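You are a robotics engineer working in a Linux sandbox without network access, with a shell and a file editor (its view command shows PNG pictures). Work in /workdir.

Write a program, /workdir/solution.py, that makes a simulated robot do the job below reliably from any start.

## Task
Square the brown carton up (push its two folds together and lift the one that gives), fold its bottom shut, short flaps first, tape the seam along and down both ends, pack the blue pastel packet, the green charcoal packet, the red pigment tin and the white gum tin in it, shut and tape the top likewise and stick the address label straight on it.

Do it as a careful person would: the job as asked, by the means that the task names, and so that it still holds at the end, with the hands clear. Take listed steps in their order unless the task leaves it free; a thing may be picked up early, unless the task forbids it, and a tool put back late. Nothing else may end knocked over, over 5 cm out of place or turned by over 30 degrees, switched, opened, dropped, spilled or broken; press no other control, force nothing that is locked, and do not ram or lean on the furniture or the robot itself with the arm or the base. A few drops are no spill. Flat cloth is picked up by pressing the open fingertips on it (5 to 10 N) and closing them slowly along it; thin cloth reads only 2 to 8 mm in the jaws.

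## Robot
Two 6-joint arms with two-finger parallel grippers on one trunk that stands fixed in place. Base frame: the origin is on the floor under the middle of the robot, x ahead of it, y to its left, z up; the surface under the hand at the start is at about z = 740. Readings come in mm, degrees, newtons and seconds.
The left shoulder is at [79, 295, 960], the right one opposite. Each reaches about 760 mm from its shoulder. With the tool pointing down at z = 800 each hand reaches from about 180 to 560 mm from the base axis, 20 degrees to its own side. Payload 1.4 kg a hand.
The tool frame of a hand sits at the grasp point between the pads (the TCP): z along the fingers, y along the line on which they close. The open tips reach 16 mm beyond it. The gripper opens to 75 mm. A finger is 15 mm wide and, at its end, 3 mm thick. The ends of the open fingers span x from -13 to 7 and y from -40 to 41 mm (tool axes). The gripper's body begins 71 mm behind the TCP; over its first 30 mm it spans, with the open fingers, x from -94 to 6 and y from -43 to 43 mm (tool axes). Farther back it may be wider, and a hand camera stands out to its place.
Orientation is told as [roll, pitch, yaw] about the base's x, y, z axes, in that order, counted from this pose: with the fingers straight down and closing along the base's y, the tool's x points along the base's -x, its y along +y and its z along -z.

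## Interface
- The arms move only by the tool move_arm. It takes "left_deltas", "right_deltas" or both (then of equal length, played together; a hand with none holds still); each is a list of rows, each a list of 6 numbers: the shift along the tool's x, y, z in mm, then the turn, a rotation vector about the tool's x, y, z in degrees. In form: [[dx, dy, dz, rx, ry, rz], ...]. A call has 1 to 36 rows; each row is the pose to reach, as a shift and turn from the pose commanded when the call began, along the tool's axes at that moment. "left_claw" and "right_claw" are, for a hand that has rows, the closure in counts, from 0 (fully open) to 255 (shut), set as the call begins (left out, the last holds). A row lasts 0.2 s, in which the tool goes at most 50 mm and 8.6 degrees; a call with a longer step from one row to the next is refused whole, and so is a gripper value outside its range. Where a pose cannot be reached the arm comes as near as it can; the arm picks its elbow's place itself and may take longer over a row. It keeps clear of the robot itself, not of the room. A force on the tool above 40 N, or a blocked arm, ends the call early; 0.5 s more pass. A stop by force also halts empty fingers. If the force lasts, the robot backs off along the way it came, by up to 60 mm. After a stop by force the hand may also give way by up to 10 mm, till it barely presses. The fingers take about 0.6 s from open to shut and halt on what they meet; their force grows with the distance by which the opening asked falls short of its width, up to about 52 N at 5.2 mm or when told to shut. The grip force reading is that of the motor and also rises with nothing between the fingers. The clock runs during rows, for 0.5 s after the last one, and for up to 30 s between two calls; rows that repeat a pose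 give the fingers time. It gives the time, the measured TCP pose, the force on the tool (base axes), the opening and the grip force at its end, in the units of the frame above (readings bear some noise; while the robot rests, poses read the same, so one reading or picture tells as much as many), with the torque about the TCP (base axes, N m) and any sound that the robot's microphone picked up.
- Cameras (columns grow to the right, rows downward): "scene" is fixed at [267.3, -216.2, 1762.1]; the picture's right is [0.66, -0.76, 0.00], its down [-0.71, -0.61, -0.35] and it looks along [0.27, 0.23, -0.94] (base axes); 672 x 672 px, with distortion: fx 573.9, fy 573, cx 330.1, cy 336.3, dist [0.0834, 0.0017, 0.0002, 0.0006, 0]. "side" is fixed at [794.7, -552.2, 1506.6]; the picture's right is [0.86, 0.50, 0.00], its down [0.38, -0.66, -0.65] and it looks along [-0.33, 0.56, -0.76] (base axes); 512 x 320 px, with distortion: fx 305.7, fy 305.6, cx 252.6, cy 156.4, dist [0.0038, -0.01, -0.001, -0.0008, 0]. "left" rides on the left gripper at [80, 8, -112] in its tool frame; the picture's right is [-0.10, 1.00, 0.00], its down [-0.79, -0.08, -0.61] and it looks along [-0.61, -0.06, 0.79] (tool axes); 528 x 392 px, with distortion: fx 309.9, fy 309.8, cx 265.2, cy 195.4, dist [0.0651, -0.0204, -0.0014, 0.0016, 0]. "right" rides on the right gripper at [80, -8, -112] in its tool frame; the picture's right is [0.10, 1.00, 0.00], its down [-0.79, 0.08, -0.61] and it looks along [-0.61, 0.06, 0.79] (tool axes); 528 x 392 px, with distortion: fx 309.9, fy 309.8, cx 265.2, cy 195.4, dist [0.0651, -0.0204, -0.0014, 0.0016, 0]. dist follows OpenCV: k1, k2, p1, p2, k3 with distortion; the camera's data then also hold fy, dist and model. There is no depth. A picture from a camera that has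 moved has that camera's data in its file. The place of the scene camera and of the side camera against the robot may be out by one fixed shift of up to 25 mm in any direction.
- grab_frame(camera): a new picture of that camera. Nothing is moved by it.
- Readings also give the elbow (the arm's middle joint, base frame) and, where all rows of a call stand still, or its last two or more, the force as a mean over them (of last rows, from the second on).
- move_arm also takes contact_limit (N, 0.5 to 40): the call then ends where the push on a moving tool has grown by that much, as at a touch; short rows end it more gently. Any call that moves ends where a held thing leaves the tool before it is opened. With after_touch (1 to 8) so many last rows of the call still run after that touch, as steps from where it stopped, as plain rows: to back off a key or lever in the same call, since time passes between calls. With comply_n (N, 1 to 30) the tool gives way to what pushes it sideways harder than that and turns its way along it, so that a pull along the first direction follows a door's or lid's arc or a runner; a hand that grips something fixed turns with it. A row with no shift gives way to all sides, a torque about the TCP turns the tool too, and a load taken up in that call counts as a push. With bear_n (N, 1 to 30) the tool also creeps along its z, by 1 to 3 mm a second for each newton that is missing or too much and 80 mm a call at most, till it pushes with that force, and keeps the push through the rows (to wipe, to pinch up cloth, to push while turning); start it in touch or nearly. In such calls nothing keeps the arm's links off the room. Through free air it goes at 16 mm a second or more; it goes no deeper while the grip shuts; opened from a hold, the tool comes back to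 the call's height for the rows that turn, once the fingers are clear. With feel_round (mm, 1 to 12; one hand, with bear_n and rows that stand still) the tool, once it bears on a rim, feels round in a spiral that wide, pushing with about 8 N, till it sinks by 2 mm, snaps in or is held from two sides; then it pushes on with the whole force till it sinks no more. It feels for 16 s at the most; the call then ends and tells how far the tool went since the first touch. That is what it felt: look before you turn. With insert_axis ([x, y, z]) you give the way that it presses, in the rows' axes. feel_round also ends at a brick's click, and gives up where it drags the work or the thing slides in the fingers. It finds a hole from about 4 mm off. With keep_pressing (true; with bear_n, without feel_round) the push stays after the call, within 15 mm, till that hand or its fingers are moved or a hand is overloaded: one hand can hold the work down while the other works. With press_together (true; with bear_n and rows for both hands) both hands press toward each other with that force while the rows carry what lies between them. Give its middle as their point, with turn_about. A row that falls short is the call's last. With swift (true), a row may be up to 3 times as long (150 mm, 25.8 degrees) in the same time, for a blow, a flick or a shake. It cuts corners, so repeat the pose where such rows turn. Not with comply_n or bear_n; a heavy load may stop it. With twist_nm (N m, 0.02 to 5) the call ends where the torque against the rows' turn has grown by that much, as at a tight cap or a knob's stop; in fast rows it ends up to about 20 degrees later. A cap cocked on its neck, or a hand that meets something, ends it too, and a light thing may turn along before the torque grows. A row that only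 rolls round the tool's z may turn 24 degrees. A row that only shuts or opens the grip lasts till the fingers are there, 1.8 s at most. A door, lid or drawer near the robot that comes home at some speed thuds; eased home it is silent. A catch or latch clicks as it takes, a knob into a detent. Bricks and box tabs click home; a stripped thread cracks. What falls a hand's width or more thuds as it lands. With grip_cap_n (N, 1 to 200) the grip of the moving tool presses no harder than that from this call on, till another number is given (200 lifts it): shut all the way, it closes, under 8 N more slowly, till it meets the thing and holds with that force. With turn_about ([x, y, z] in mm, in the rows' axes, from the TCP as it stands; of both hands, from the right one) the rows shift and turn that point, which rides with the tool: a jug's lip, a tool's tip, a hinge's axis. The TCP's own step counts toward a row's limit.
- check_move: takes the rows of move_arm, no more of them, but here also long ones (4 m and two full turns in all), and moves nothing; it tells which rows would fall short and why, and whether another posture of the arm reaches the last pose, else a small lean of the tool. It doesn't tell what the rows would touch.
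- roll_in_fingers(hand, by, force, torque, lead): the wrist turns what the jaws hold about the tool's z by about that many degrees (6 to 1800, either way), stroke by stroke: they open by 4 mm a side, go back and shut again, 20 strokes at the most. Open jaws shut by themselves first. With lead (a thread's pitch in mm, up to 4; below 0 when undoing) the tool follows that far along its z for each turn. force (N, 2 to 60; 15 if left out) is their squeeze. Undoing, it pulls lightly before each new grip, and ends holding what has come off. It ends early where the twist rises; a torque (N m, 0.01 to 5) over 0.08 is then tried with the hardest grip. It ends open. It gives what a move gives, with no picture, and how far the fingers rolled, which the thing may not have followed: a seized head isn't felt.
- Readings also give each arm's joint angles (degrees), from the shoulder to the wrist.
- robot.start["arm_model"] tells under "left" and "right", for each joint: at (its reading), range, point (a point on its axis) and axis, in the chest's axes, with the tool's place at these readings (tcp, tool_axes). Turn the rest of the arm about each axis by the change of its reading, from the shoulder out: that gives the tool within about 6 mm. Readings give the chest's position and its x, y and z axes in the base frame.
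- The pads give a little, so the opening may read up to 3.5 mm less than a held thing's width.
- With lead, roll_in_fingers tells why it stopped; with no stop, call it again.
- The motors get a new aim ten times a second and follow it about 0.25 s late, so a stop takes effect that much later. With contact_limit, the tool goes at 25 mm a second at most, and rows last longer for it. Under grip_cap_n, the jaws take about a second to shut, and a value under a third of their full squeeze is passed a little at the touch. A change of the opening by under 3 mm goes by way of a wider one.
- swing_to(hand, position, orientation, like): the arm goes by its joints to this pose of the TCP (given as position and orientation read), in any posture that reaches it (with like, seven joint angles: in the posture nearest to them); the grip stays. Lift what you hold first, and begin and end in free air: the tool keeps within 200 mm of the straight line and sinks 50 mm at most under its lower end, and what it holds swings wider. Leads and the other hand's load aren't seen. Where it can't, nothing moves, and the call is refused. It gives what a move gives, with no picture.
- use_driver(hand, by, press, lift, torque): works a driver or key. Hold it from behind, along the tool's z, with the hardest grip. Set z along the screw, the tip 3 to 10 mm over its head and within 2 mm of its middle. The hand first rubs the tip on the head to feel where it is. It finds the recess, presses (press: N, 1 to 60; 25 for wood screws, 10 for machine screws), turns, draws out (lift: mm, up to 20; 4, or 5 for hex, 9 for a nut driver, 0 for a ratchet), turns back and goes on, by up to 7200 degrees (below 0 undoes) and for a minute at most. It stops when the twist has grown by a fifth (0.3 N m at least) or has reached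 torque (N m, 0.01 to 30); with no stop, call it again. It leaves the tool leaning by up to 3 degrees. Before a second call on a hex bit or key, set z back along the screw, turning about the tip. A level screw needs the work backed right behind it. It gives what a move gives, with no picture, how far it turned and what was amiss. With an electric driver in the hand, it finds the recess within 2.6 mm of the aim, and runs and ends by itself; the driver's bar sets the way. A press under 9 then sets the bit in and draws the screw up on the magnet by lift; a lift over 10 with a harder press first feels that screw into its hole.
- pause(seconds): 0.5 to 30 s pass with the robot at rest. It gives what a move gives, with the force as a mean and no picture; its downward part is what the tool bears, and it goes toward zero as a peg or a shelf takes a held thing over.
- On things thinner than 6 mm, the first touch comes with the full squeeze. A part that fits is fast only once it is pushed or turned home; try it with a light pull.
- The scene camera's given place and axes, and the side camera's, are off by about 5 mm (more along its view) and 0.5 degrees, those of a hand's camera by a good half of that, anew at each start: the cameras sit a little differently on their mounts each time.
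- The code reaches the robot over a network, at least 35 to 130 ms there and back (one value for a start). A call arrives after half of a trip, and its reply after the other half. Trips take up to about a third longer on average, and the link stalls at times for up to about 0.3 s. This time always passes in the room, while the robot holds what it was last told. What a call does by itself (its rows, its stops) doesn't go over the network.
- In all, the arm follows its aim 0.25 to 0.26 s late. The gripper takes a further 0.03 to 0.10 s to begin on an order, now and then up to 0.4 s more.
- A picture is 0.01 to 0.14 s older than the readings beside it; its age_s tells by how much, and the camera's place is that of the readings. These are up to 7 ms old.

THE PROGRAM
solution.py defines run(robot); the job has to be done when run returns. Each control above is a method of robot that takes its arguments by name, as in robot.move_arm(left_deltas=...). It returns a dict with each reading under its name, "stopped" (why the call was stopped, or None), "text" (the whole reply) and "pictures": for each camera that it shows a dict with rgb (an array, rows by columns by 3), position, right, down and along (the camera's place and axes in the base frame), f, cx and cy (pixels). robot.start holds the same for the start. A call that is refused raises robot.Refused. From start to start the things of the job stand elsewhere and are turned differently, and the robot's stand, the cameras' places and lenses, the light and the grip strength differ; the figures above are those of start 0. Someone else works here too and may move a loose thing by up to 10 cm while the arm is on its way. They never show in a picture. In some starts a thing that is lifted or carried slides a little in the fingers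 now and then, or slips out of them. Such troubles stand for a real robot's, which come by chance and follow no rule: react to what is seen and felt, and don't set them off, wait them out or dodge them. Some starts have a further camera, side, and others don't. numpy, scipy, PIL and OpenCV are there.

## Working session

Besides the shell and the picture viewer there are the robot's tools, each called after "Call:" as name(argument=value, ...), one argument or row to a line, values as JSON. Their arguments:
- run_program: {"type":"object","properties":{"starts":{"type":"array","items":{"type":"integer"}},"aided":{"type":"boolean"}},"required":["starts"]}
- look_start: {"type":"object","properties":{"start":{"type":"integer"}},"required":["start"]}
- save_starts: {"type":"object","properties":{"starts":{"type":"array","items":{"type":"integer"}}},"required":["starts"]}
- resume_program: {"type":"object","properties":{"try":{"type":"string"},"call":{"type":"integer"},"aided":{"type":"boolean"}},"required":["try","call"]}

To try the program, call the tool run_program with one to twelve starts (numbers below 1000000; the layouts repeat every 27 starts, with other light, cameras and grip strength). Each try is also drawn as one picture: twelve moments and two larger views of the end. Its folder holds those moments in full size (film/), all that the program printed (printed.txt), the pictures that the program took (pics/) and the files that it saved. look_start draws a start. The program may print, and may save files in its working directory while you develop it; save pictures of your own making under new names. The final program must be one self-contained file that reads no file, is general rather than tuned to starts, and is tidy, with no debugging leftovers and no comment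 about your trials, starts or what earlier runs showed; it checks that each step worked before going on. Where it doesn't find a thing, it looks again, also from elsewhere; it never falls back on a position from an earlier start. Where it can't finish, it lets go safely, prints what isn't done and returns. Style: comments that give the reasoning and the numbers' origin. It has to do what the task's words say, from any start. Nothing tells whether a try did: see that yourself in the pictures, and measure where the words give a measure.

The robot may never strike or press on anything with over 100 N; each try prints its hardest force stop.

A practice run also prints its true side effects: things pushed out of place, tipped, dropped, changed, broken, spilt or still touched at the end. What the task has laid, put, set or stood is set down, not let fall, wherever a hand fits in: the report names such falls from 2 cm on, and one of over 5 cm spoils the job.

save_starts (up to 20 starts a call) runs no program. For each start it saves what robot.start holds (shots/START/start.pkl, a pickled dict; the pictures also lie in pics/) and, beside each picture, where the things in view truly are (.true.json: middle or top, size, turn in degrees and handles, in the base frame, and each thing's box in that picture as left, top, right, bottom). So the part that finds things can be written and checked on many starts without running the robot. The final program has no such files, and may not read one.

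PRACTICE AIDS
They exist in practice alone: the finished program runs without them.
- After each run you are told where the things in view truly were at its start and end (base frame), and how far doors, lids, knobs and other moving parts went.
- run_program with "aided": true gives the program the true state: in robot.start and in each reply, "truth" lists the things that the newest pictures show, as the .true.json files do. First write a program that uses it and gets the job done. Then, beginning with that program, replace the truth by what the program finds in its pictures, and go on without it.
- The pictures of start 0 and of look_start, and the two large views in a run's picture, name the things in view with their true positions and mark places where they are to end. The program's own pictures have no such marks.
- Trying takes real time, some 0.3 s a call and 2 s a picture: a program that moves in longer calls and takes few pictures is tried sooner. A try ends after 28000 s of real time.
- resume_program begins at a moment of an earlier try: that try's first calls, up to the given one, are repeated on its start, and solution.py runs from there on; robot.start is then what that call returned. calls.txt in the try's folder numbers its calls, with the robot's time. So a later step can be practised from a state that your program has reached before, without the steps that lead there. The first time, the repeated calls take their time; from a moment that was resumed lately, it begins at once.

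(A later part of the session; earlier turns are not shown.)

```bash
cd /workdir && cat src/40_vision.py src/45_finding.py
```

```text
# ---------------------------------------------------------------- pictures

def finger_hulls(opening):
    """Convex pieces that cover the hand as its camera sees it (tool axes)."""
    # Distance from the tip, least x and thickness of a finger, read off the pictures.
    cuts = ((0, -6, 2), (26, -32, 7), (64, -75, 25), (90, -94, 27))
    hulls = []
    for s in (-1, 1):
        rings = [[(x, s * (opening / 2 + y), 16 - t) for x in (low, 7) for y in (0, thick)] for t, low, thick in cuts]
        hulls += [vec(*a, *b) for a, b in zip(rings, rings[1:])]
    return hulls + [block(-94, 6, -50, 50, -85, -61).corners]


class View:
    """One picture of a hand camera, with the posture in which it was taken."""

    def __init__(self, picture, arm, q, opening, other_arm):
        self.hand, self.q, self.load = arm.hand, q, arm.load
        self.rgb = np.asarray(picture["rgb"])
        self.focal = vec(picture["f"], picture.get("fy", picture["f"]))
        self.centre = vec(picture["cx"], picture["cy"])
        self.dist = np.asarray(picture.get("dist", np.zeros(5)), float)
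        self.size = vec(*self.rgb.shape[1::-1])
        hand_mask = np.zeros(self.rgb.shape[:2], np.uint8)
        for hull in finger_hulls(opening):
            cv2.fillConvexPoly(hand_mask, cv2.convexHull(self.project(MOUNT[arm.hand], hull)[0].astype(np.int32)), 1)
        hidden = cv2.dilate(hand_mask, np.ones((11, 11), np.uint8))
        if len(arm.held):
            outline = cv2.convexHull(self.project(MOUNT[arm.hand], arm.held[:, :3])[0].astype(np.int32))
            cv2.polylines(cv2.fillConvexPoly(hidden, outline, 1), [outline], True, 1, 24)
        for pixel, depth, radius in zip(*self.project(arm.camera(q), other_arm[0]), other_arm[1]):
            if depth > radius + 5 and np.abs(pixel - self.centre).max() < 480:
                cv2.circle(hidden, tuple(pixel.astype(int).tolist()), int(self.focal[0] * (radius + 5) / depth), 1, -1)
        self.free = hidden == 0
        # The fingers are neutral grey, which gives the camera's colour cast.
        own = self.rgb[cv2.erode(hand_mask, np.ones((25, 25), np.uint8)) > 0].mean(0)
        self.image = cv2.GaussianBlur((self.rgb * own.mean() / own).astype(np.float32), (0, 0), 0.8)
        self.image = np.dstack([self.image, table_brightness(self.image, self.free)])

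    def project(self, camera, points):
        """Pixels and depths of points."""
        p = (points - camera[0]) @ camera[1]
        depth = p[..., 2]
        x, y = (np.clip(p[..., k] / np.maximum(depth, 1), -1.6, 1.6) for k in (0, 1))
        k1, k2, p1, p2, k3 = self.dist
        r2 = np.minimum(x * x + y * y, 1.5)
        gain = 1 + r2 * (k1 + r2 * (k2 + r2 * k3))
        bent = (x * gain + 2 * p1 * x * y + p2 * (r2 + 2 * x * x), y * gain + 2 * p2 * x * y + p1 * (r2 + 2 * y * y))
        return np.stack(bent, -1) * self.focal + self.centre, depth

    def shows(self, pixels, depth):
        inside = (depth > 30) & (pixels > 3).all(-1) & (pixels < self.size - 4).all(-1)
        i = np.clip(pixels, 0, self.size - 1).astype(int)
        return inside & self.free[i[..., 1], i[..., 0]]

    def sample(self, image, pixels):
        p = pixels.astype(np.float32)
        return cv2.remap(image, p[..., 0], p[..., 1], cv2.INTER_LINEAR, borderMode=cv2.BORDER_REPLICATE)


def ramp(value, zero, one):
    return np.clip((value - zero) / (one - zero), 0, 1)


# Brightness, red against blue, and green against both.  Of the logarithms, shade changes only the first.
OPPONENT = vec([1 / 3, 1 / 3, 1 / 3], [1, 0, -1], [-0.5, 1, -0.5]).T


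def tones(rgb):
    return np.moveaxis(np.log(rgb + 10) @ OPPONENT, -1, 0)


def table_brightness(image, free):
    """How bright the grey table is, or would be, at each pixel; sunlight falls on parts of it."""
    light, warm, green = tones(image[::4, ::4])
    greyness = free[::4, ::4] / (0.005 + (warm + 0.04) ** 2 + green ** 2) + 1e-3
    level = np.median(light[greyness >= np.percentile(greyness, 92)])
    for _ in range(4):
        weight = greyness / (1 + ((light - level) / 0.2) ** 2) ** 2
        level = cv2.GaussianBlur(weight * light, (0, 0), 11) / cv2.GaussianBlur(weight, (0, 0), 11)
    return cv2.resize(level, image.shape[1::-1]).astype(np.float32)


def likeness(colour, pixels):
    """How well pixels (red, green, blue, the table's brightness) suit a colour, from 0 to 1."""
    light, warm, green = tones(pixels[..., :3])
    light = light - pixels[..., 3]
    neutral = ramp(np.abs(warm - 0.05), 0.4, 0.3) * ramp(np.abs(green), 0.16, 0.1)
    return {"brown": ramp(warm, 0.15, 0.35) * ramp(green, -0.25, -0.12),
            "orange": ramp(warm, 0.55, 0.75),
            "red": ramp(warm, 0.3, 0.55) * ramp(green, -0.08, -0.2),
            "green": ramp(green, 0.05, 0.14) * ramp(warm, 0.25, 0.1),
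            "blue": ramp(warm, -0.15, -0.35),
            "grey": ramp(np.abs(warm + 0.02), 0.2, 0.1) * ramp(np.abs(light), 0.5, 0.2),
            "pale": ramp(light, -0.7, -0.35) * neutral,
            "black": ramp(light, -0.3, -0.6) * neutral,
            "white": ramp(light, 0.03, 0.3) * neutral}[colour]


# ---------------------------------------------------------------- fitting a model to the edges in pictures

def edge_points(view, camera, parts, spacing):
    """Points on those edges of the parts that the view should show: part, own place, outward step."""
    found = []
    for k, (shape, pose, _) in enumerate(parts):
        eye = (camera[0] - pose[0]) @ pose[1]
        facing = shape.normals @ eye > shape.offsets
        a, b = shape.corners[shape.edges[:, 0]], shape.corners[shape.edges[:, 1]]
        outline = facing[shape.edges[:, 2]] != facing[shape.edges[:, 3]]
        count = norm(np.cross(unit(a - eye), unit(b - eye))) * view.focal[0] / spacing
        for i in np.flatnonzero(outline & (count > 0.3) & (norm(b - a) > 4)):
            n = int(min(count[i], 40)) + 1
            own = a[i] + np.outer((np.arange(n) + 0.5) / n, b[i] - a[i])
            out = unit(np.cross(b[i] - a[i], a[i] - eye))
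            out *= np.sign(out @ (a[i] - shape.middle))
            found.append(np.c_[np.full(n, k), own, np.tile(out, (n, 1)), np.tile(unit(b[i] - a[i]), (n, 1))])
    found = np.vstack(found or [np.zeros((0, 10))])
    index, own, out, along = found[:, 0].astype(int), found[:, 1:4], found[:, 4:7], found[:, 7:]
    keep = view.shows(*view.project(camera, placed(parts, index, own)))
    # Left out too: edges that are hidden, and those where a part of the same colour carries on flush.
    beside = placed(parts, index, own + 1.5 * out)
    colours = np.array([part.colour for part in parts])[index, None]
    for shape, pose, colour in parts:
        behind = beside + np.where(colours == colour, 3, -3) * unit(beside - camera[0])
        keep &= ~shape.hides((camera[0] - pose[0]) @ pose[1], (behind - pose[0]) @ pose[1])
    return index[keep], own[keep], out[keep], along[keep]


def placed(parts, index, own):
    places, axes = (np.array([part.pose[k] for part in parts]) for k in (0, 1))
    return places[index] + apply(axes[index], own)


def edge_candidates(view, pixels, normals, colours, reach):
    """Offsets along the normals and strengths (0 to 1) of the five best edges near each pixel."""
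    steps = np.arange(-reach - 4, reach + 5.0)
    line = pixels[:, None] + steps[:, None] * normals[:, None]
    tangents = normals[:, None, ::-1] * vec(1, -1)
    samples = np.mean([view.sample(view.image, line + t * tangents) for t in (-3, -1, 1, 3)], 0)
    rgb = samples[..., :3]
    slope = norm((rgb[:, 4:-2] - rgb[:, 2:-4]) @ OPPONENT * vec(1, 1.5, 2))
    here, before, after = slope[:, 1:-1], slope[:, :-2], slope[:, 2:]
    # A step of a tenth of the brightness counts as half an edge; of white things, which glare, half as much.
    faint = np.where(colours == "white", 0.05, 0.1)[:, None] * (rgb[:, 4:-4].mean(-1) + 15)
    strength = (here >= before) * (here > after) * here ** 2 / (here ** 2 + faint ** 2)
    strength *= view.shows(line[:, 4:-4], np.inf)
    for colour in set(colours):
        strength[colours == colour] *= 0.25 + 0.75 * likeness(colour, samples[colours == colour, 1:-7])
    offsets = steps[4:-4] + 0.5 * (before - after) / np.minimum(before - 2 * here + after, -1e-6)
    best = np.argsort(-strength * np.exp(-(steps[4:-4] / reach) ** 2 / 2), 1)[:, :5]
    return np.take_along_axis(offsets, best, 1).clip(-reach, reach), np.take_along_axis(strength, best, 1)


def best_match(J, offsets, strengths, mean, cov, tries):
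    """The change of the unknowns that lays most points on edges.

    Robust least squares with a shrinking tolerance, begun from many draws of the prior.
    """
    information = np.linalg.inv(cov)
    draws = np.random.default_rng(0).standard_normal((tries, len(mean))) @ np.linalg.cholesky(cov).T
    change = np.vstack([0 * mean, mean + draws[1:]])
    spread = np.sqrt(np.median(((J @ cov) * J).sum(1))) if tries > 1 else 3
    products = (J[:, :, None] * J[:, None, :]).reshape(len(J), -1)
    for tolerance in np.geomspace(max(spread / 2, 2), 1.0, 9):
        miss = offsets - (change @ J.T)[..., None]
        votes = strengths / (1 + (miss / (2 * tolerance)) ** 2) ** 2
        pick = votes.argmax(-1)[..., None]
        vote, miss = np.take_along_axis(votes, pick, -1)[..., 0], np.take_along_axis(miss, pick, -1)[..., 0]
        weight = vote / tolerance ** 2
        H = (weight @ products).reshape(len(change), len(mean), -1)
        g = (weight * miss) @ J + apply(H, change)
        change = np.linalg.solve(H + information, (g + information @ mean)[..., None])[..., 0]
    k = np.argmax(vote.sum(1) - 0.5 * (((change - mean) @ information) * (change - mean)).sum(1))
    return change[k], H[k], g[k], vote[k]


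Match = namedtuple("Match", "camera x H g share points")


def match_view(view, model, camera, x, cov):
    """Fit camera pose and model to one picture, given their joint covariance.

    H and g hold what the picture says: a change d from the fitted values costs d H d - 2 g d.
    """
    prior_camera, prior_x, match = camera, x, None
    for tries in (60, 12, 1):
        parts = model(x)
        index, own, out, along = edge_points(view, camera, parts, 7)
        if len(index) < 10:
            return None
        points = placed(parts, index, own)
        pixels = view.project(camera, points)[0]
        tangents = unit(view.project(camera, placed(parts, index, own + 0.1 * along))[0] - pixels)
        normals = tangents[:, ::-1] * vec(1, -1)
        normals *= np.sign(((view.project(camera, placed(parts, index, own + out))[0] - pixels) * normals).sum(1))[:, None]
        moved = [view.project(stepped(camera, step), points)[0] for step in 0.01 * np.eye(6)]
        moved += [view.project(camera, placed(model(x + step), index, own))[0] for step in 0.01 * np.eye(len(x))]
        J = ((np.array(moved) - pixels) * normals).sum(-1).T / 0.01
        spread = np.sqrt(np.percentile(((J @ cov) * J).sum(1), 80))
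        reach = int({60: np.clip(2.5 * spread, 8, 90), 12: np.clip(spread / 2, 6, 16), 1: 5}[tries])
        colours = np.array([part.colour for part in parts])[index]
        mean = np.r_[pose_step(camera, prior_camera), prior_x - x]
        offsets, strengths = edge_candidates(view, pixels, normals, colours, reach)
        change, H, g, vote = best_match(J, offsets, strengths, mean, cov, tries if tries == 60 else 1)
        camera, x = stepped(camera, change[:6]), x + change[6:]
        match = Match(camera, x, H, g - H @ change, vote.mean(), (pixels + (J @ change)[:, None] * normals, vote))
    return match


class Thing:
    """A model at a pose; build(pose, shape) gives its parts, shape being its angles or other variable measures."""

    def __init__(self, build, pose, shape=()):
        self.build, self.pose, self.shape = build, pose, np.array(shape, float)
        self.share = 0.0        # how much of its outline was found on edges when it was fitted
        self.spread = None      # how uncertain the fit left shift, turn and shape

    @property
    def place(self):
        return self.pose[0]

    @property
    def axes(self):
        return self.pose[1]

    def parts(self):
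        return self.build(self.pose, self.shape)

    def changed(self, change):
        return Thing(self.build, (self.place + change[:3], from_rotvec(change[3:6]) @ self.axes), self.shape + change[6:])


# What the arm's error model leaves unexplained at the camera.
JITTER = vec(1, 1, 1, 0.2, 0.2, 0.2)


class Eyes:
    """Fits things to pictures, and with them the errors of both arms."""

    def __init__(self, arms):
        self.arms = arms
        self.cov = np.diag(np.tile(ERROR_SPREAD, 2) ** 2)

    def camera(self, view):
        return self.arms[view.hand].camera(view.q, load=view.load)

    def fit(self, thing, views, spread, learn=False, least=0.4):
        """The thing as the views show it.  spread: how far its shift, turn and shape may be off (0: known)."""
        spread = np.asarray(spread, float)
        free = np.eye(len(spread))[spread > 0]
        n, m = len(ERRORS), len(free)
        prior = np.r_[self.arms["left"].errors, self.arms["right"].errors, np.zeros(m)]
        information = block_diag(np.linalg.inv(self.cov), np.diag(spread[spread > 0] ** -2))
        jitter = np.diag(np.r_[JITTER, np.zeros(m)] ** 2)

        def model(x):
            return [part for part in thing.changed(x @ free).parts() if part.colour]

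        def expected(view, z):
            own = n * HANDS.index(view.hand)
            trials = z[own:own + n] + 0.01 * np.eye(n + 1, n, -1)
            places, axes = self.arms[view.hand].camera(view.q, trials, view.load)
            T = np.zeros((6 + m, len(z)))
            T[:6, own:own + n] = pose_step((places[0], axes[0]), (places[1:], axes[1:])).T / 0.01
            T[6:, 2 * n:] = np.eye(m)
            return (places[0], axes[0]), T

        def solve(matches, z):
            H, g = information.copy(), information @ (prior - z)
            for k, match in matches.items():
                camera, T = expected(views[k], z)
                miss = np.r_[pose_step(match.camera, camera), z[2 * n:] - match.x]
                soften = np.linalg.inv(np.eye(6 + m) + match.H @ jitter)
                H += T.T @ soften @ match.H @ T
                g += T.T @ soften @ (match.g - match.H @ miss)
            cov = np.linalg.inv(H)
            return z + cov @ g, cov

        # Each view is matched with the help of those before it, then again with the help of all the others.
        # Any of the first few may lead, in case the leading one locks on to something else.
        best = None
        for lead in range(min(3, len(views))):
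            matches, z, tried = {}, prior, {}
            for k in [*np.roll(range(len(views)), -lead)] * min(2, len(views)):
                matches.pop(k, None)
                z, cov = solve(matches, z)
                camera, T = expected(views[k], z)
                match = tried[k] = match_view(views[k], model, camera, z[2 * n:], T @ cov @ T.T + jitter)
                if match and match.share > least:
                    matches[k] = match
                    z = solve(matches, z)[0]
            votes = [match.points[1] for match in tried.values() if match]
            share = np.concatenate(votes).mean() if matches else 0.0
            if best is None or share > best[0]:
                best = share, solve(matches, z), tried
            if len(matches) == len(votes) and share > least + 0.2:
                break
        share, (z, cov), tried = best
        found = thing.changed(z[2 * n:] @ free)
        found.share, found.spread, found.matches = share, np.sqrt(np.diag(cov)[2 * n:]) @ free, tried
        if learn and share > least + 0.15:
            self.arms["left"].errors, self.arms["right"].errors, self.cov = z[:n], z[n:2 * n], cov[:2 * n, :2 * n]
        return found


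# ---------------------------------------------------------------- finding things on the table

# The table as a plan of square cells; rows run along x, columns along y.
CELL = 4.0
PLAN = np.stack(np.meshgrid(np.arange(110, 950, CELL), np.arange(-760, 600, CELL), [0.0], indexing="ij"), -1)[:, :, 0]


def corners_of(part):
    return part.pose[0] + part.shape.corners @ part.pose[1].T


def outline_of(thing):
    return np.vstack([corners_of(part) for part in thing.parts()])


def colour_plan(eyes, views, colour, height, known=()):
    """How far the views agree, from 0 to 1, that each cell has the colour; known parts are looked past."""
    total, count = 0, 0.5
    for view in views:
        camera = eyes.camera(view)
        covered = np.zeros(view.free.shape, np.float32)
        for part in known:
            corners, depths = view.project(camera, corners_of(part))
            if depths.min() > 20:
                cv2.fillConvexPoly(covered, cv2.convexHull(corners.astype(np.int32)), 1)
        pixels, depth = view.project(camera, PLAN + height * Z)
        seen = view.shows(pixels, depth) & (view.sample(covered, pixels) == 0)
        total = total + seen * likeness(colour, view.sample(view.image, pixels))
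        count = count + seen
    return (total / count).astype(np.float32)


def table_edges(eyes, views):
    """x of the table's front edge and y of its left one: where the plan turns grey along most of a line."""
    grey = colour_plan(eyes, views, "grey", TABLE)
    xs, ys = PLAN[:, 0, 0], PLAN[0, :, 1]
    step = np.r_[-np.linspace(0.2, 1, 8), np.linspace(1, 0.2, 8)]
    front = xs[np.correlate(grey[xs < 500][:, np.abs(ys + 100) < 500].mean(1), step).argmax() + 8] - CELL / 2
    near = (xs > front + 20) & (xs < 540)
    return front, ys[ys > 350][np.correlate(grey[near][:, ys > 350].mean(0), step).argmin() + 8] - CELL / 2


def candidates(eyes, views, thing, yaws, edges, known):
    """Poses at which the thing's footprint has its colours and the band round it has not, the best first."""
    scores = np.zeros((len(yaws), *PLAN.shape[:2]), np.float32)
    for colour in sorted({part.colour for part in thing.parts()} - {None, "pale"}):
        pieces = [corners_of(part) - thing.place for part in thing.parts() if part.colour == colour]
        corners = np.vstack(pieces)
        # A white thing shows best by its lit top, the others by their sides.
        height = corners[:, 2].max() if colour == "white" else corners[:, 2].mean()
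        plan = colour_plan(eyes, views, colour, thing.place[2] + height, known)
        # The floor tells nothing: it is as brown as a carton that juts out over it.
        plan[(PLAN[..., 0] < edges[0]) | (PLAN[..., 1] > edges[1])] = 0.5 * (colour == "brown")
        half = int(norm(corners).max() / CELL) + 6
        for score, yaw in zip(scores, yaws):
            inside = np.zeros((2 * half + 1,) * 2, np.float32)
            for piece in pieces:
                cells = (piece @ rz(yaw).T)[:, 1::-1] / CELL + half
                cv2.fillConvexPoly(inside, cv2.convexHull((16 * cells).astype(np.int32)), 1, shift=4)
            band = cv2.dilate(inside, np.ones((9, 9))) - inside
            score += cv2.filter2D(plan, -1, inside / inside.sum() - band / band.sum(), borderType=cv2.BORDER_REPLICATE)
    for _ in range(3):
        k, i, j = np.unravel_index(scores.argmax(), scores.shape)
        yield Thing(thing.build, (PLAN[i, j] + thing.place[2] * Z, rz(yaws[k]) @ thing.axes), thing.shape), scores.max()
        scores[:, norm(PLAN - PLAN[i, j]) < 40] = -1
```

```bash
cd /workdir && ./lg.sh 057_start6 0 175 170 | tail -50; cat lg.sh dev/pic.py
```

```text
61.4 fit 18 share 0.82 [467 -60.9 740] -89.5 moved [25 -16.9 0] [2 0 0 0 0 0 0 0 0]
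61.4 fit 18 share 0.85 [643.8 -507.6 769] 10.2 moved [-2.2 0.4 0] 
61.4 fit 18 share 0.96 [632.5 163.5 815] -89.3 moved [-1.5 -0.5 0] 
61.4 fit 18 share 0.74 [440.5 190.3 740] 107.1 moved [2.5 2.3 0] 
61.4 fit 18 share 0.74 [349.6 153.7 740] 86.7 moved [-0.4 1.7 0] 
61.4 fit 18 share 0.63 [543.2 283.7 740] 0.0 moved [1.2 -0.3 0] 
61.4 fit 18 share 0.76 [615.4 275.2 740] 0.0 moved [1.4 -0.8 0] 
61.4 fit 18 share 0.82 [470 -61.1 740] -89.5 moved [3 -0.2 0] [2 0 0 0 0 0 0 0 0]
61.4 find the things | c 453,-138,760 hd -83 up -22,25,94 lw=2
61.4 > shift_good left green packet
73.6 fit 1 share 0.88 [349.1 154.9 740] 86.6 moved [-0.6 1.2 0] 
98.4 > shift_good left red tin
101.8 fit 1 share 0.00 [543.2 283.7 740] 0.0 moved [0 0 0] 
105.0 fit 2 share 0.79 [571.6 221.7 740] 0.0 moved [1.6 -2.3 0] 
105.0 ! shift_good the red tin was no longer in its place
105.0 > recover
111.3 > shift_good left red tin
117.3 fit 1 share 0.00 [571.6 221.7 740] 0.0 moved [0 0 0] 
120.2 fit 2 share 0.62 [577 212.4 740] 0.0 moved [-1 0.4 0] 
120.2 ! shift_good the red tin was no longer in its place
120.2 > recover
126.6 > shift_good left red tin
129.8 fit 1 share 0.46 [575.7 218 740] 0.0 moved [-1.3 5.5 0] 
133.6 fit 2 share 0.61 [574.3 219.4 740] 0.0 moved [0.3 -0.6 0] 
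133.6 ! shift_good the red tin was no longer in its place
133.6 > recover
139.7 > shift_good left red tin
142.7 fit 1 share 0.43 [573.5 219.9 740] 0.0 moved [-0.8 0.6 0] 
146.0 fit 2 share 0.57 [573.9 216.8 740] 0.0 moved [-0.1 0.8 0] 
146.0 ! shift_good the red tin was no longer in its place
146.0 > recover
152.3 > shift_good left red tin
155.3 fit 1 share 0.45 [574.2 219.2 740] 0.0 moved [0.2 2.4 0] 
159.1 fit 2 share 0.60 [574.6 217.2 740] 0.0 moved [0.6 1.2 0] 
159.1 ! shift_good the red tin was no longer in its place
159.1 > recover
165.3 > shift_good left red tin
168.7 fit 1 share 0.46 [574.8 218.8 740] 0.0 moved [0.2 1.6 0] 
172.1 fit 2 share 0.58 [573 218.9 740] 0.0 moved [3 -1.1 0] 
172.1 ! shift_good the red tin was no longer in its place
172.1 > recover
#!/bin/bash
# lg.sh RUN_start from to [width]
awk -v a=$2 -v b=$3 '$1+0>=a && $1+0<=b' runs/$1*/log.txt | sed -E 's/ +\]/]/g;s/\[ +/[/g;s/  +/ /g;s/\. / /g;s/\.\]/]/g' | grep -v checkpoint | cut -c1-${4:-140}
import sys,glob,cv2,numpy as np,os
# pic.py RUN:t0:t1[:cams] ...  pictures between two times
ims=[]; W=int(os.environ.get('W',440))
if os.path.exists('/workdir/v/a.png'): os.remove('/workdir/v/a.png')
for a in sys.argv[1:]:
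    r,t0,t1,*c=a.split(':'); d=glob.glob(f'/workdir/runs/{r}')[0]
    f=sorted([x for x in glob.glob(d+'/pics/*.png') if not x.split('/')[-1].startswith('000')],key=lambda x:int(x.split('/')[-1].split('_')[0]))
    T=[float(l.split()[1]) for l in open(d+'/calls.txt') if 'grab' in l][-len(f):]
    for x,t in zip(f,T):
        if float(t0)<=t<=float(t1) and x.split('_')[-1][0] in (c[0] if c else 'lr'):
            i=cv2.imread(x); i=cv2.resize(i[:320] if 'scene' not in x else i[130:537],(W,W*320//528),interpolation=cv2.INTER_AREA); cv2.putText(i,'%.0f %s'%(t,x.split('_')[-1][0]),(3,14),0,.5,(0,255,255),1); ims.append(i)
ims=ims[:12]; c=min(1320//W,len(ims)); ims+=[0*ims[0]]*(-len(ims)%c); cv2.imwrite('/workdir/v/a.png',np.vstack([np.hstack(ims[i:i+c]) for i in range(0,len(ims),c)]))
```

```bash
cd /workdir && python dev/pic.py 057_start6:100:135:l
```

```text
(no output)
```

View /workdir/v/a.png

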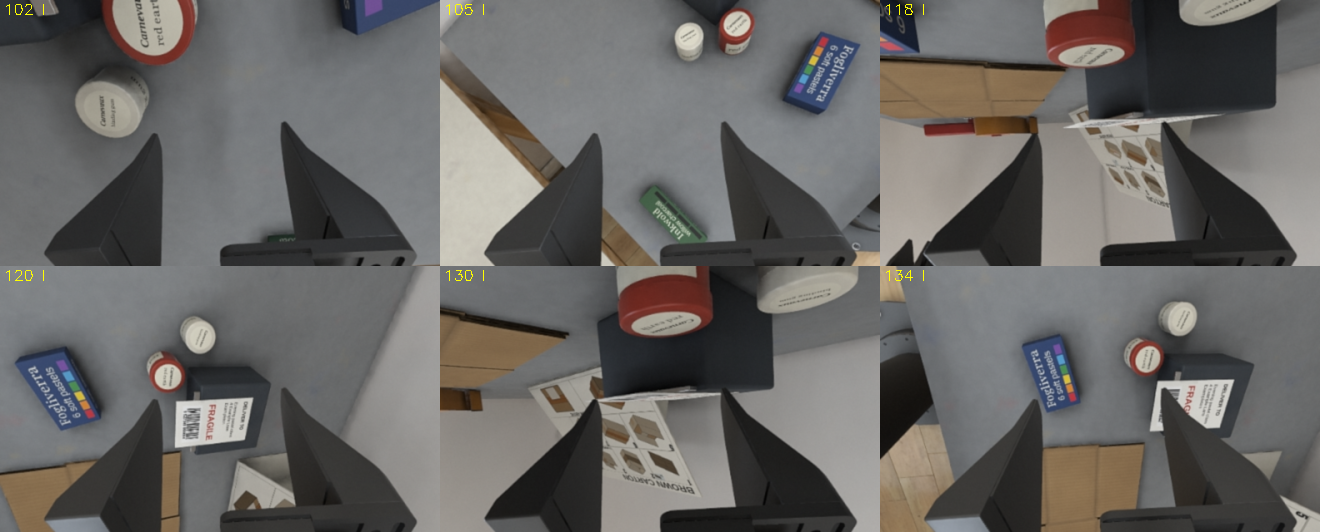

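```bash
cd /workdir && cat src/75_opening.py src/80_folding.py
```

```text
# ---------------------------------------------------------------- making the carton up

# Where the fingertips press on the flat carton to slide it: on its two upper walls, well apart.
FLAT_TIPS = {"left": vec((-40, 20, 11)), "right": vec((190, 20, 13))}


def lay_out(scene):
    """Bring the flat carton to where both hands can get at its folds."""
    def merit(pose):
        return squaring_merit(scene, *pose[0][:2], heading(pose[1][:, 0]))

    for _ in range(3):
        if merit(scene.things["carton"].pose) > merit(scene.squaring_spot) - 0.7:
            return
        drag(scene, "carton", FLAT_TIPS, scene.squaring_spot, 6)


def see_carton(scene, shift=10, corner=3, flaps=10, hands=HANDS, from_here=False):
    """Fit the carton to a picture from each of the hands, and to further ones if those leave a doubt."""
    old, views = scene.things["carton"], []
    spread = np.r_[shift, shift, 0, 0, 0, shift / 2.5, corner, np.zeros(4), np.full(4, flaps)]
    points = outline_of(old)[::3]
    for count, hand in enumerate(3 * hands):
        stay = from_here and count < len(hands)
        views.append(scene.picture(hand) if stay else scene.look(hand, points, distances=(300, 480), unlike=views))
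        if count + 1 >= len(hands):
            found = scene.eyes.fit(old, views, spread)
            if found.share > 0.5:
                scene.things["carton"], scene.carton_doubts = found, []
                return found
    raise GiveUp("the carton was not seen as expected")


def find_carton(scene):
    """Find the carton anew after a mishap, in whichever of its possible states fits best."""
    guesses, views = [scene.things["carton"], *scene.carton_doubts], []
    points = np.vstack([outline_of(guess) for guess in guesses])
    low, high = points.min(0) - 50, points.max(0) + 30
    room = Room([*scene.parts("carton"), fixed(block(*np.c_[low, high].ravel()))])
    for hand in 2 * HANDS:
        scene.step_aside(other(hand))
        for _ in range(2):
            views.append(scene.look(hand, points[::len(points) // 24], room, distances=(350, 520), unlike=views))
        fits = []
        for guess in guesses:
            spread = np.r_[20, 20, 0, 0, 0, 8, 10, np.zeros(4), np.full(4, 15 * (guess.build is carton_parts))]
            nearby = next(candidates(scene.eyes, views, guess, np.arange(-32, 33, 8), scene.edges, scene.parts("carton")))[0]
            fits += [scene.eyes.fit(start, views, spread) for start in (guess, nearby)]
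        found = max(fits, key=lambda fit: fit.share)
        if found.share > 0.5 and len(views) > 2:
            scene.things["carton"], scene.carton_doubts = found, []
            return
    raise GiveUp("the carton was not found")


# The push that turns the walls is great while they lie flat and falls as they rise: corner angles and newtons.
OPENING_PUSH = np.array([(0, 25), (10, 22), (20, 15), (30, 8), (45, 4), (60, 2), (75, 1), (108, 1), (114, 0)])
# Slid so far to the right, the carton stays within the right hand's reach as it leans over.
SLIDE = 110


def fold_goal(thing, hand, angle, slide=0, up=0, out=0, share=1):
    """Where a hand works on its fold of the lying carton at a corner angle, and its push."""
    u, v, _ = thing.axes.T
    push = -SIDE[hand] * np.interp(angle, *OPENING_PUSH.T) * u
    if hand == "left":
        # It holds the left fold back till the wall above that begins to lean over it.
        along, height = np.interp(angle, [108, 120, 135], [-123, -193, -263]), np.interp(angle, [108, 120, 135], [3, 63, 133])
        lean, down = np.interp(angle, [85, 100], [35, 48]), np.interp(angle, [20, 35], [3, 1]) * (slide == 0)
        up += 12 * (slide > 0)
    else:
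        # Leaning over the fold, the finger keeps it from riding up and off the tip.
        along, height = WIDTH * vec(*cs(angle)) + (115, np.interp(angle, [0, 10, 95, 135], [3, -10, -8, -14]))
        lean, down = np.interp(angle, [20, 85, 110, 135], [25, 10, 30, 35]), 2 * ramp(angle, 70, 100)
    # Once it is off the table, the right hand also points away from the robot, which eases its reach.
    forward = 20 * ramp(angle, 30, 75) * (hand == "right")
    return Goal(thing.place + (along + slide + SIDE[hand] * out) * u + (height + up) * Z,
                turn(v, -lean) @ axes_from(-Z, -v) @ about(1, -forward), share * (push - down * Z))


def press_open(scene, widest):
    """Push the two folds together and lead the right one, which gives, up and over to the widest angle."""
    body, start = scene.body, scene.things["carton"].shape[CORNER] - FLAT_CORNER

    def goals(angle, **changes):
        return {hand: fold_goal(scene.things["carton"], hand, angle, **changes) for hand in HANDS}

    def follow(*stages):
        body.move({hand: [stage[hand] for stage in stages] for hand in HANDS}, rows=3)

    def lag():
        return sum(SIDE[hand] * (body.pose(hand)[0] - body.aim(hand).place) @ u for hand in HANDS)

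    u = scene.things["carton"].axes[:, 0]
    scene.carton_doubts = [scene.things["carton"].changed(np.r_[share * SLIDE * u, 0, 0, 0, corner - start, np.zeros(8)])
                           for corner, share in ((0, 0), (25, 0), (55, 0), (85, 0.8))]
    body.travel(goals(start, up=70, out=17), scene.room(), dict.fromkeys(HANDS, 75))
    if not scene.confirm("carton", *HANDS):
        raise GiveUp("the carton was no longer in its place")
    body.move(goals(start, up=20, out=17, share=0), dict.fromkeys(HANDS, 0), step=12)
    body.settle(*HANDS)
    # The fingertips feel for the table, so as to catch folds that are only 7 mm thick.
    body.move({hand: goal._replace(force=-2 * Z) for hand, goal in goals(start, out=17).items()}, rows=6)
    follow(goals(start, share=0.2), goals(start, share=0.6), goals(start))
    follow(*[goals(max(angle, start)) for angle in (10, 20, 30, 45, 60, 75, 85)])
    # A stiff carton is first lifted flat; the hands then lag, and press the harder till it gives.
    for share in (1, 4, 7, 10):
        if lag() > 40:
            follow(goals(85, share=share))
    if abs(lag()) > 45:
        raise GiveUp("the carton did not open between the fingertips")
    follow(*[goals(85, slide=slide) for slide in (1, SLIDE / 2, SLIDE)])
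    follow(*[goals(angle, slide=SLIDE) for angle in (95, 108, 114, 120, (120 + widest) / 2, widest)])
    body.wait(4)
    body.move({"right": [goals(angle, slide=SLIDE, up=out / 2, out=out, share=0)["right"]
                         for angle, out in ((120, 0), (105, 5), (90, 15), (80, 50))]})
    scene.things["carton"] = scene.things["carton"].changed(np.r_[0.85 * SLIDE * u, 0, 0, 0, 88 - start, np.zeros(8)])


def standing(pose, corner, lower, upper):
    """The carton with an open or shut end on a table pose; lower and upper are the folds of short and long flaps."""
    foot = HEIGHT / 2 + (FLAP if lower[1] == 0 else BOARD)
    return Thing(carton_parts, (pose[0] + foot * Z, pose[1]), np.r_[corner, lower[::-1] * 2, upper[::-1] * 2])


def swing_up(thing, spot, along, pitch):
    """Poses of the fingertips as they stand the lying carton on the spot, holding its flap 30 mm from the edge."""
    tilts, pivot = np.r_[0:91:10, 90], vec(0, HEIGHT / 2 + FLAP, 0)
    hinge = vec(WIDTH * cs(thing.shape[CORNER])[0] + along, -HEIGHT / 2, WIDTH + 1.5 * BOARD)
    # The wrist's range has them bend the flap out at first and in at the end, which about cancels.
    axes = about(0, -np.r_[np.linspace(pitch, 78, 10), 62]) @ axes_from(Y, X)
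    tips = about(0, -tilts) @ (hinge - pivot) - (FLAP - 30) * axes[:, :, 2]
    # In the last pose they have let go and drawn back.
    tips[-1] = tips[-2] + 44 * Z
    # The edge that the carton turns on would jam if pushed, so it is drawn and lifted to its place in the first half.
    tips[:, 2] += np.interp(tilts, [10, 30, 50, 60, 80], [0, 8, 8, 4, 0])
    begin, end = chained(thing.pose, (pivot, np.eye(3))), chained(spot, (-(WIDTH / 2 + BOARD) * Y, np.eye(3)))
    return chained(stepped(begin, np.outer(ramp(tilts, 0, 50), pose_step(begin, end))), (tips, axes))


def stand_up(scene):
    """Lift the squared carton by its upper near flap, so that it swings over and stands on its top flaps."""
    body, thing, room = scene.body, scene.things["carton"], scene.room("carton")
    choices, scores = [], []
    # It is set down as near to the folding spot as the right hand reaches.
    for right, along, pitch in zip(*grid(np.arange(0, 241, 20), [30, 0, -30], [32, 40])):
        spot = scene.folding_spot[0] - right * Y, scene.folding_spot[1]
        places, axes = swing_up(thing, spot, along, pitch)
        before = places[0] - 38 * thing.axes[:, 1] + (11 - (FLAP - 30) * cs(pitch)[1]) * Z
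        choices.append((spot, places, axes, before))
        scores.append(ease(body.arms["right"], np.vstack([before, places]), axes[np.r_[0, :len(axes)]], room).min()
                      - right / 160 - pitch / 20)
    spot, places, axes, before = choices[best_of(scores, "lift the carton by its flap")[0]]
    body.travel({"left": ASIDE, "right": Goal(before, axes[0])}, scene.room(), {"right": 57})
    body.settle("right")
    body.move({"right": Goal(before + 32 * thing.axes[:, 1] - 11 * Z)}, step=10)
    body.move({"right": Goal(places[0])}, {"right": 0}, rows=6, grip_cap_n=200)
    if not 0.5 < body.opening("right") < 7:
        raise GiveUp("the flap to lift the carton by was missed")
    scene.carton_doubts = [thing, standing(spot, thing.shape[CORNER], (0, 0), (0, 0))]
    body.move({"right": map(Goal, places[1:-1], axes[1:-1])}, step=15)
    scene.things["carton"] = scene.carton_doubts[-1]
    body.grip("right", 45)
    body.move({"right": Goal(places[-1], axes[-1])}, step=15)


# ---------------------------------------------------------------- moving and folding the standing carton

# How far from the middle of an end wall the fingertips may press: 13 mm are left to its edges.
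TIP_FIELD = vec(WIDTH, HEIGHT) / 2 - 13


def carrying_ways(scene, poses):
    """Places and orientations of the shut fingertips that go through the poses with the end walls, and their ease."""
    thing, ways, scores = scene.things["carton"], {}, []
    rooms = [Room(scene.parts("carton") + thing.build(pose, thing.shape)) for pose in poses]
    # The carton can swing on the fingertips as on a spindle.  They press through its centre of gravity or,
    # if it is to roll, toward the side that is to come up, so that its weight helps.
    volumes = [(part.shape.half.prod(), corners_of(part).mean(0)) for part in thing.parts()]
    centre = (np.average([middle for _, middle in volumes], 0, [volume for volume, _ in volumes]) - thing.place) @ thing.axes
    up, final_up = poses[0][1][2], poses[-1][1][2]
    level = (centre + 50 * (final_up - up * (up @ final_up)))[1:].clip(-TIP_FIELD, TIP_FIELD)
    for hand in HANDS:
        own, score = cone(-SIDE[hand] * X, 70)
        places = [pose[0] + pose[1] @ vec(SIDE[hand] * (LENGTH / 2 + BOARD + 4), *level) for pose in poses]
        worst = np.zeros(len(own))
        for place, pose, room in zip(places, poses, rooms):
            able = np.isfinite(worst)
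            worst[able] = np.minimum(worst[able], ease(scene.body.arms[hand], place, pose[1] @ own[able], room, touching=True))
        k = best_of(score + worst, f"press on the carton's {hand} end")
        ways[hand] = [(place, pose[1] @ own[k]) for place, pose in zip(places, poses)]
        scores.append((score + worst)[k])
    return ways, min(scores)


def carry_carton(scene, poses, squeeze=6):
    """Take the carton through the poses, its end walls pressed between the hands."""
    body, thing = scene.body, scene.things["carton"]
    ways = carrying_ways(scene, poses)[0]

    def at(k, gap=0, push=0):
        inward = {hand: -SIDE[hand] * poses[k][1][:, 0] for hand in HANDS}
        return {hand: Goal(ways[hand][k][0] - gap * inward[hand], ways[hand][k][1], push * inward[hand]) for hand in HANDS}

    def follow(*stages, **options):
        body.move({hand: [stage[hand] for stage in stages] for hand in HANDS}, **options)

    body.travel(at(0, 25), scene.room(), dict.fromkeys(HANDS, 0))
    scene.carton_doubts = [thing, Thing(thing.build, poses[-1], thing.shape)]
    body.settle(*HANDS)
    follow(at(0, 6), at(0), at(0, 0, squeeze), rows=3)
    follow(*[at(k, 0, squeeze) for k in range(1, len(poses))], step=10, rows=3)
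    scene.things["carton"] = scene.carton_doubts[-1]
    follow(at(-1), at(-1, 8), at(-1, 25), rows=3)


def slide_to(scene, spot, within):
    """See that the standing carton is at the spot, to within so many mm at its ends."""
    for _ in range(3):
        thing = scene.things["carton"]
        target = spot[0] + (thing.place[2] - TABLE) * Z, spot[1]
        if norm(carried(thing.pose, FOOTPRINT) - carried(target, FOOTPRINT)).max() < within:
            return
        carry_carton(scene, list(zip(*poses_between(thing.pose, target, 4))))
        see_carton(scene, flaps=0)


def quarter_turn(thing, spot):
    """Poses in which the carton is lifted just clear of the table, rolled away from the robot, and set down at the spot."""
    corners = carried(inverse(thing.pose), outline_of(thing))
    rolls = np.r_[0, np.linspace(0, 90, 7), 90]
    axes = rz(rolls / 90 * wrap(heading(spot[1][:, 0]) - heading(thing.axes[:, 0]))) @ thing.axes @ about(0, -rolls)
    heights = TABLE - (axes @ corners.T)[:, 2].min(1) + np.r_[0, np.full(7, 20), 0]
    places = thing.place + np.outer(rolls / 90, spot[0] - thing.place)
    return list(zip(np.c_[places[:, :2], heights], axes))


# How a pair of flaps is creased: which flap each hand takes, and at some of its angles the fingertips' distance
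# from the hinge, the hand's lean, how far it may stray from that, and the push that such board needs.
# A crease springs back by over a third, so the short flaps go right in to the wall to lie level afterward.
Creasing = namedtuple("Creasing", "flaps angles radii leans spreads pushes")
SHORT = Creasing({"left": 3, "right": 1}, *vec((0, 64, 35, 45, 1.5), (25, 64, 35, 45, 2), (50, 64, 32, 45, 2.6),
                                               (75, 63, 28, 45, 3.1), (100, 61, 25, 40, 3.7), (125, 58, 20, 30, 4.2),
                                               (150, 58, 12, 22, 4.8), (162, 58, 8, 22, 5)).T)
LONG = Creasing({"left": 2, "right": 0}, *vec(*[(angle, 64, 45, 70, 2 + angle / 13) for angle in range(0, 91, 15)]).T)


def folded(thing, creasing, angle):
    shape = thing.shape.copy()
    shape[TOP][list(creasing.flaps.values())] = angle
    return Thing(thing.build, thing.pose, shape)


def folding_ways(scene, creasing):
    """For each hand the places, orientations and pushing directions of its fingertips on its flap."""
    thing, ways = scene.things["carton"], {}
    for hand, k in creasing.flaps.items():
        frames = [folded(thing, creasing, angle).parts()[3 * k + 2].pose for angle in creasing.angles]
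        inward = thing.parts()[3 * k].pose[1][:, 1]
        places = [frame[0] + frame[1] @ vec(0, -7, radius) for frame, radius in zip(frames, creasing.radii)]
        # The fingers may lie along the flap that they bend, so it is reckoned a little further on.
        rooms = [Room([*scene.parts("carton"), *folded(thing, creasing, angle + 6).parts(), fence(thing.place, inward)])
                 for angle in creasing.angles]
        cones = [cone(cs(lean)[1] * inward - cs(lean)[0] * Z, spread) for lean, spread in zip(creasing.leans, creasing.spreads)]
        ways[hand] = list(zip(places, steer(scene.body.arms[hand], places, rooms, cones), [frame[1][:, 1] for frame in frames]))
    return ways


def crease(scene, creasing):
    """Bend two opposite flaps at once, so that the two pushes cancel, and hold them till the creases have set."""
    body, ways = scene.body, folding_ways(scene, creasing)
    angles, pushes = creasing.angles, creasing.pushes

    def at(k, push=0, gap=0):
        return {hand: Goal(way[k][0] - gap * way[k][2], way[k][1], push * way[k][2]) for hand, way in ways.items()}

    def follow(*stages, **options):
        body.move({hand: [stage[hand] for stage in stages] for hand in HANDS}, **options)

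    # A flap may lean outward, or be bent part of the way already.
    least = scene.things["carton"].shape[TOP][list(creasing.flaps.values())].min()
    first = max(0, np.searchsorted(angles, least) - 1)
    body.travel(at(first, gap=20 + 1.2 * max(0, -least)), scene.room(), dict.fromkeys(HANDS, 0))
    body.settle(*HANDS)
    scene.carton_doubts = [folded(scene.things["carton"], creasing, angle) for angle in (0, 50, 95)]
    follow(at(first, gap=5), rows=3)
    extra = 0
    for k in [*range(first + 1, len(angles)), -1]:
        follow(at(k, pushes[k] + extra), rows=4)
        # The stiffness of the board is not known beforehand: what the hands lag behind is made up for.
        extra += np.clip(0.15 * np.mean([(way[k][0] - body.pose(hand)[0]) @ way[k][2] for hand, way in ways.items()]), -2, 2)
    body.wait(5)
    rest = 0.62 * angles[-1]
    back = [k for k in range(len(angles) - 1)[::-1] if angles[k] > rest - 30]
    follow(*[at(k, 0.4 * pushes[k] * (angles[k] > rest + 10), 4) for k in back], at(back[-1], gap=25), rows=3)
    scene.things["carton"] = folded(scene.things["carton"], creasing, rest)
```

```bash
cd /workdir && ./lg.sh 057_start1 240 310 200 | tail -22; echo; ./lg.sh 057_start7 130 200 200 | tail -22
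```

```text
241.7 fit 2 share 0.58 [388 -101.8 876.5] -89.9 moved [-2 0 0] [89.3 0 0 0 0 0 -0.9 1.2 -0.9]
241.7 stand the carton up | c 400,-103,876 hd -90 up 0,-100,0 bbf=2 lw=89 rw=89
241.7 > crease
279.1 fit 2 share 0.60 [388 -101.1 876.5] -89.4 moved [0.1 0.7 0] [88.3 0 0 0 0 1.4 100.7 2.3 100.5]
279.1 fold the short bottom flaps | c 400,-104,877 hd -90 up 0,-100,0 lbf=100 lw=88 rbf=101 rw=88
279.1 > carry_carton
293.6 ! carry_carton the right hand cannot reach [543 -167 870]
293.6 > recover
300.1 > find_carton
305.4 ! find_carton no free way for the left hand
305.4 ! recover no free way for the left hand
305.4 travel:1073 < look:1268 < find_carton:1655 < recover:2421 < attempt:2437 < stages:2608 < main:2611 < run:2554

152.1 clear the table 
152.1 > drag carton 6
157.3 fit 2 share 0.78 [399.7 -69.2 740] -90.8 moved [2.1 -1.4 0] [2 0 0 0 0 0 0 0 0]
172.6 fit 2 share 0.77 [440.5 -72.9 740] -88.9 moved [1.5 -1.1 0] [2 0 0 0 0 0 0 0 0]
172.6 > press_open 142
176.2 fit 2 share 0.73 [438.1 -71.7 740] -88.5 moved [-2.4 1.2 0] [2 0 0 0 0 0 0 0 0]
185.9 STOP stopped in row 7 (left hand): the force on the tool passed its limit at 40 N (the readings are from after the stop); the commanded pose is now the measured one [] [array([22., 46., 0., 95.,
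185.9 ! press_open a move was stopped: stopped in row 7 (left hand): the force on the tool passed its limit at 40 N (the readings are from after the stop); the commanded pose is now the measured one
185.9 > recover
191.9 > find_carton
194.9 ! find_carton no free way for the left hand
194.9 ! recover no free way for the left hand
194.9 travel:1073 < look:1268 < find_carton:1655 < recover:2421 < attempt:2437 < stages:2608 < main:2611 < run:2554
```

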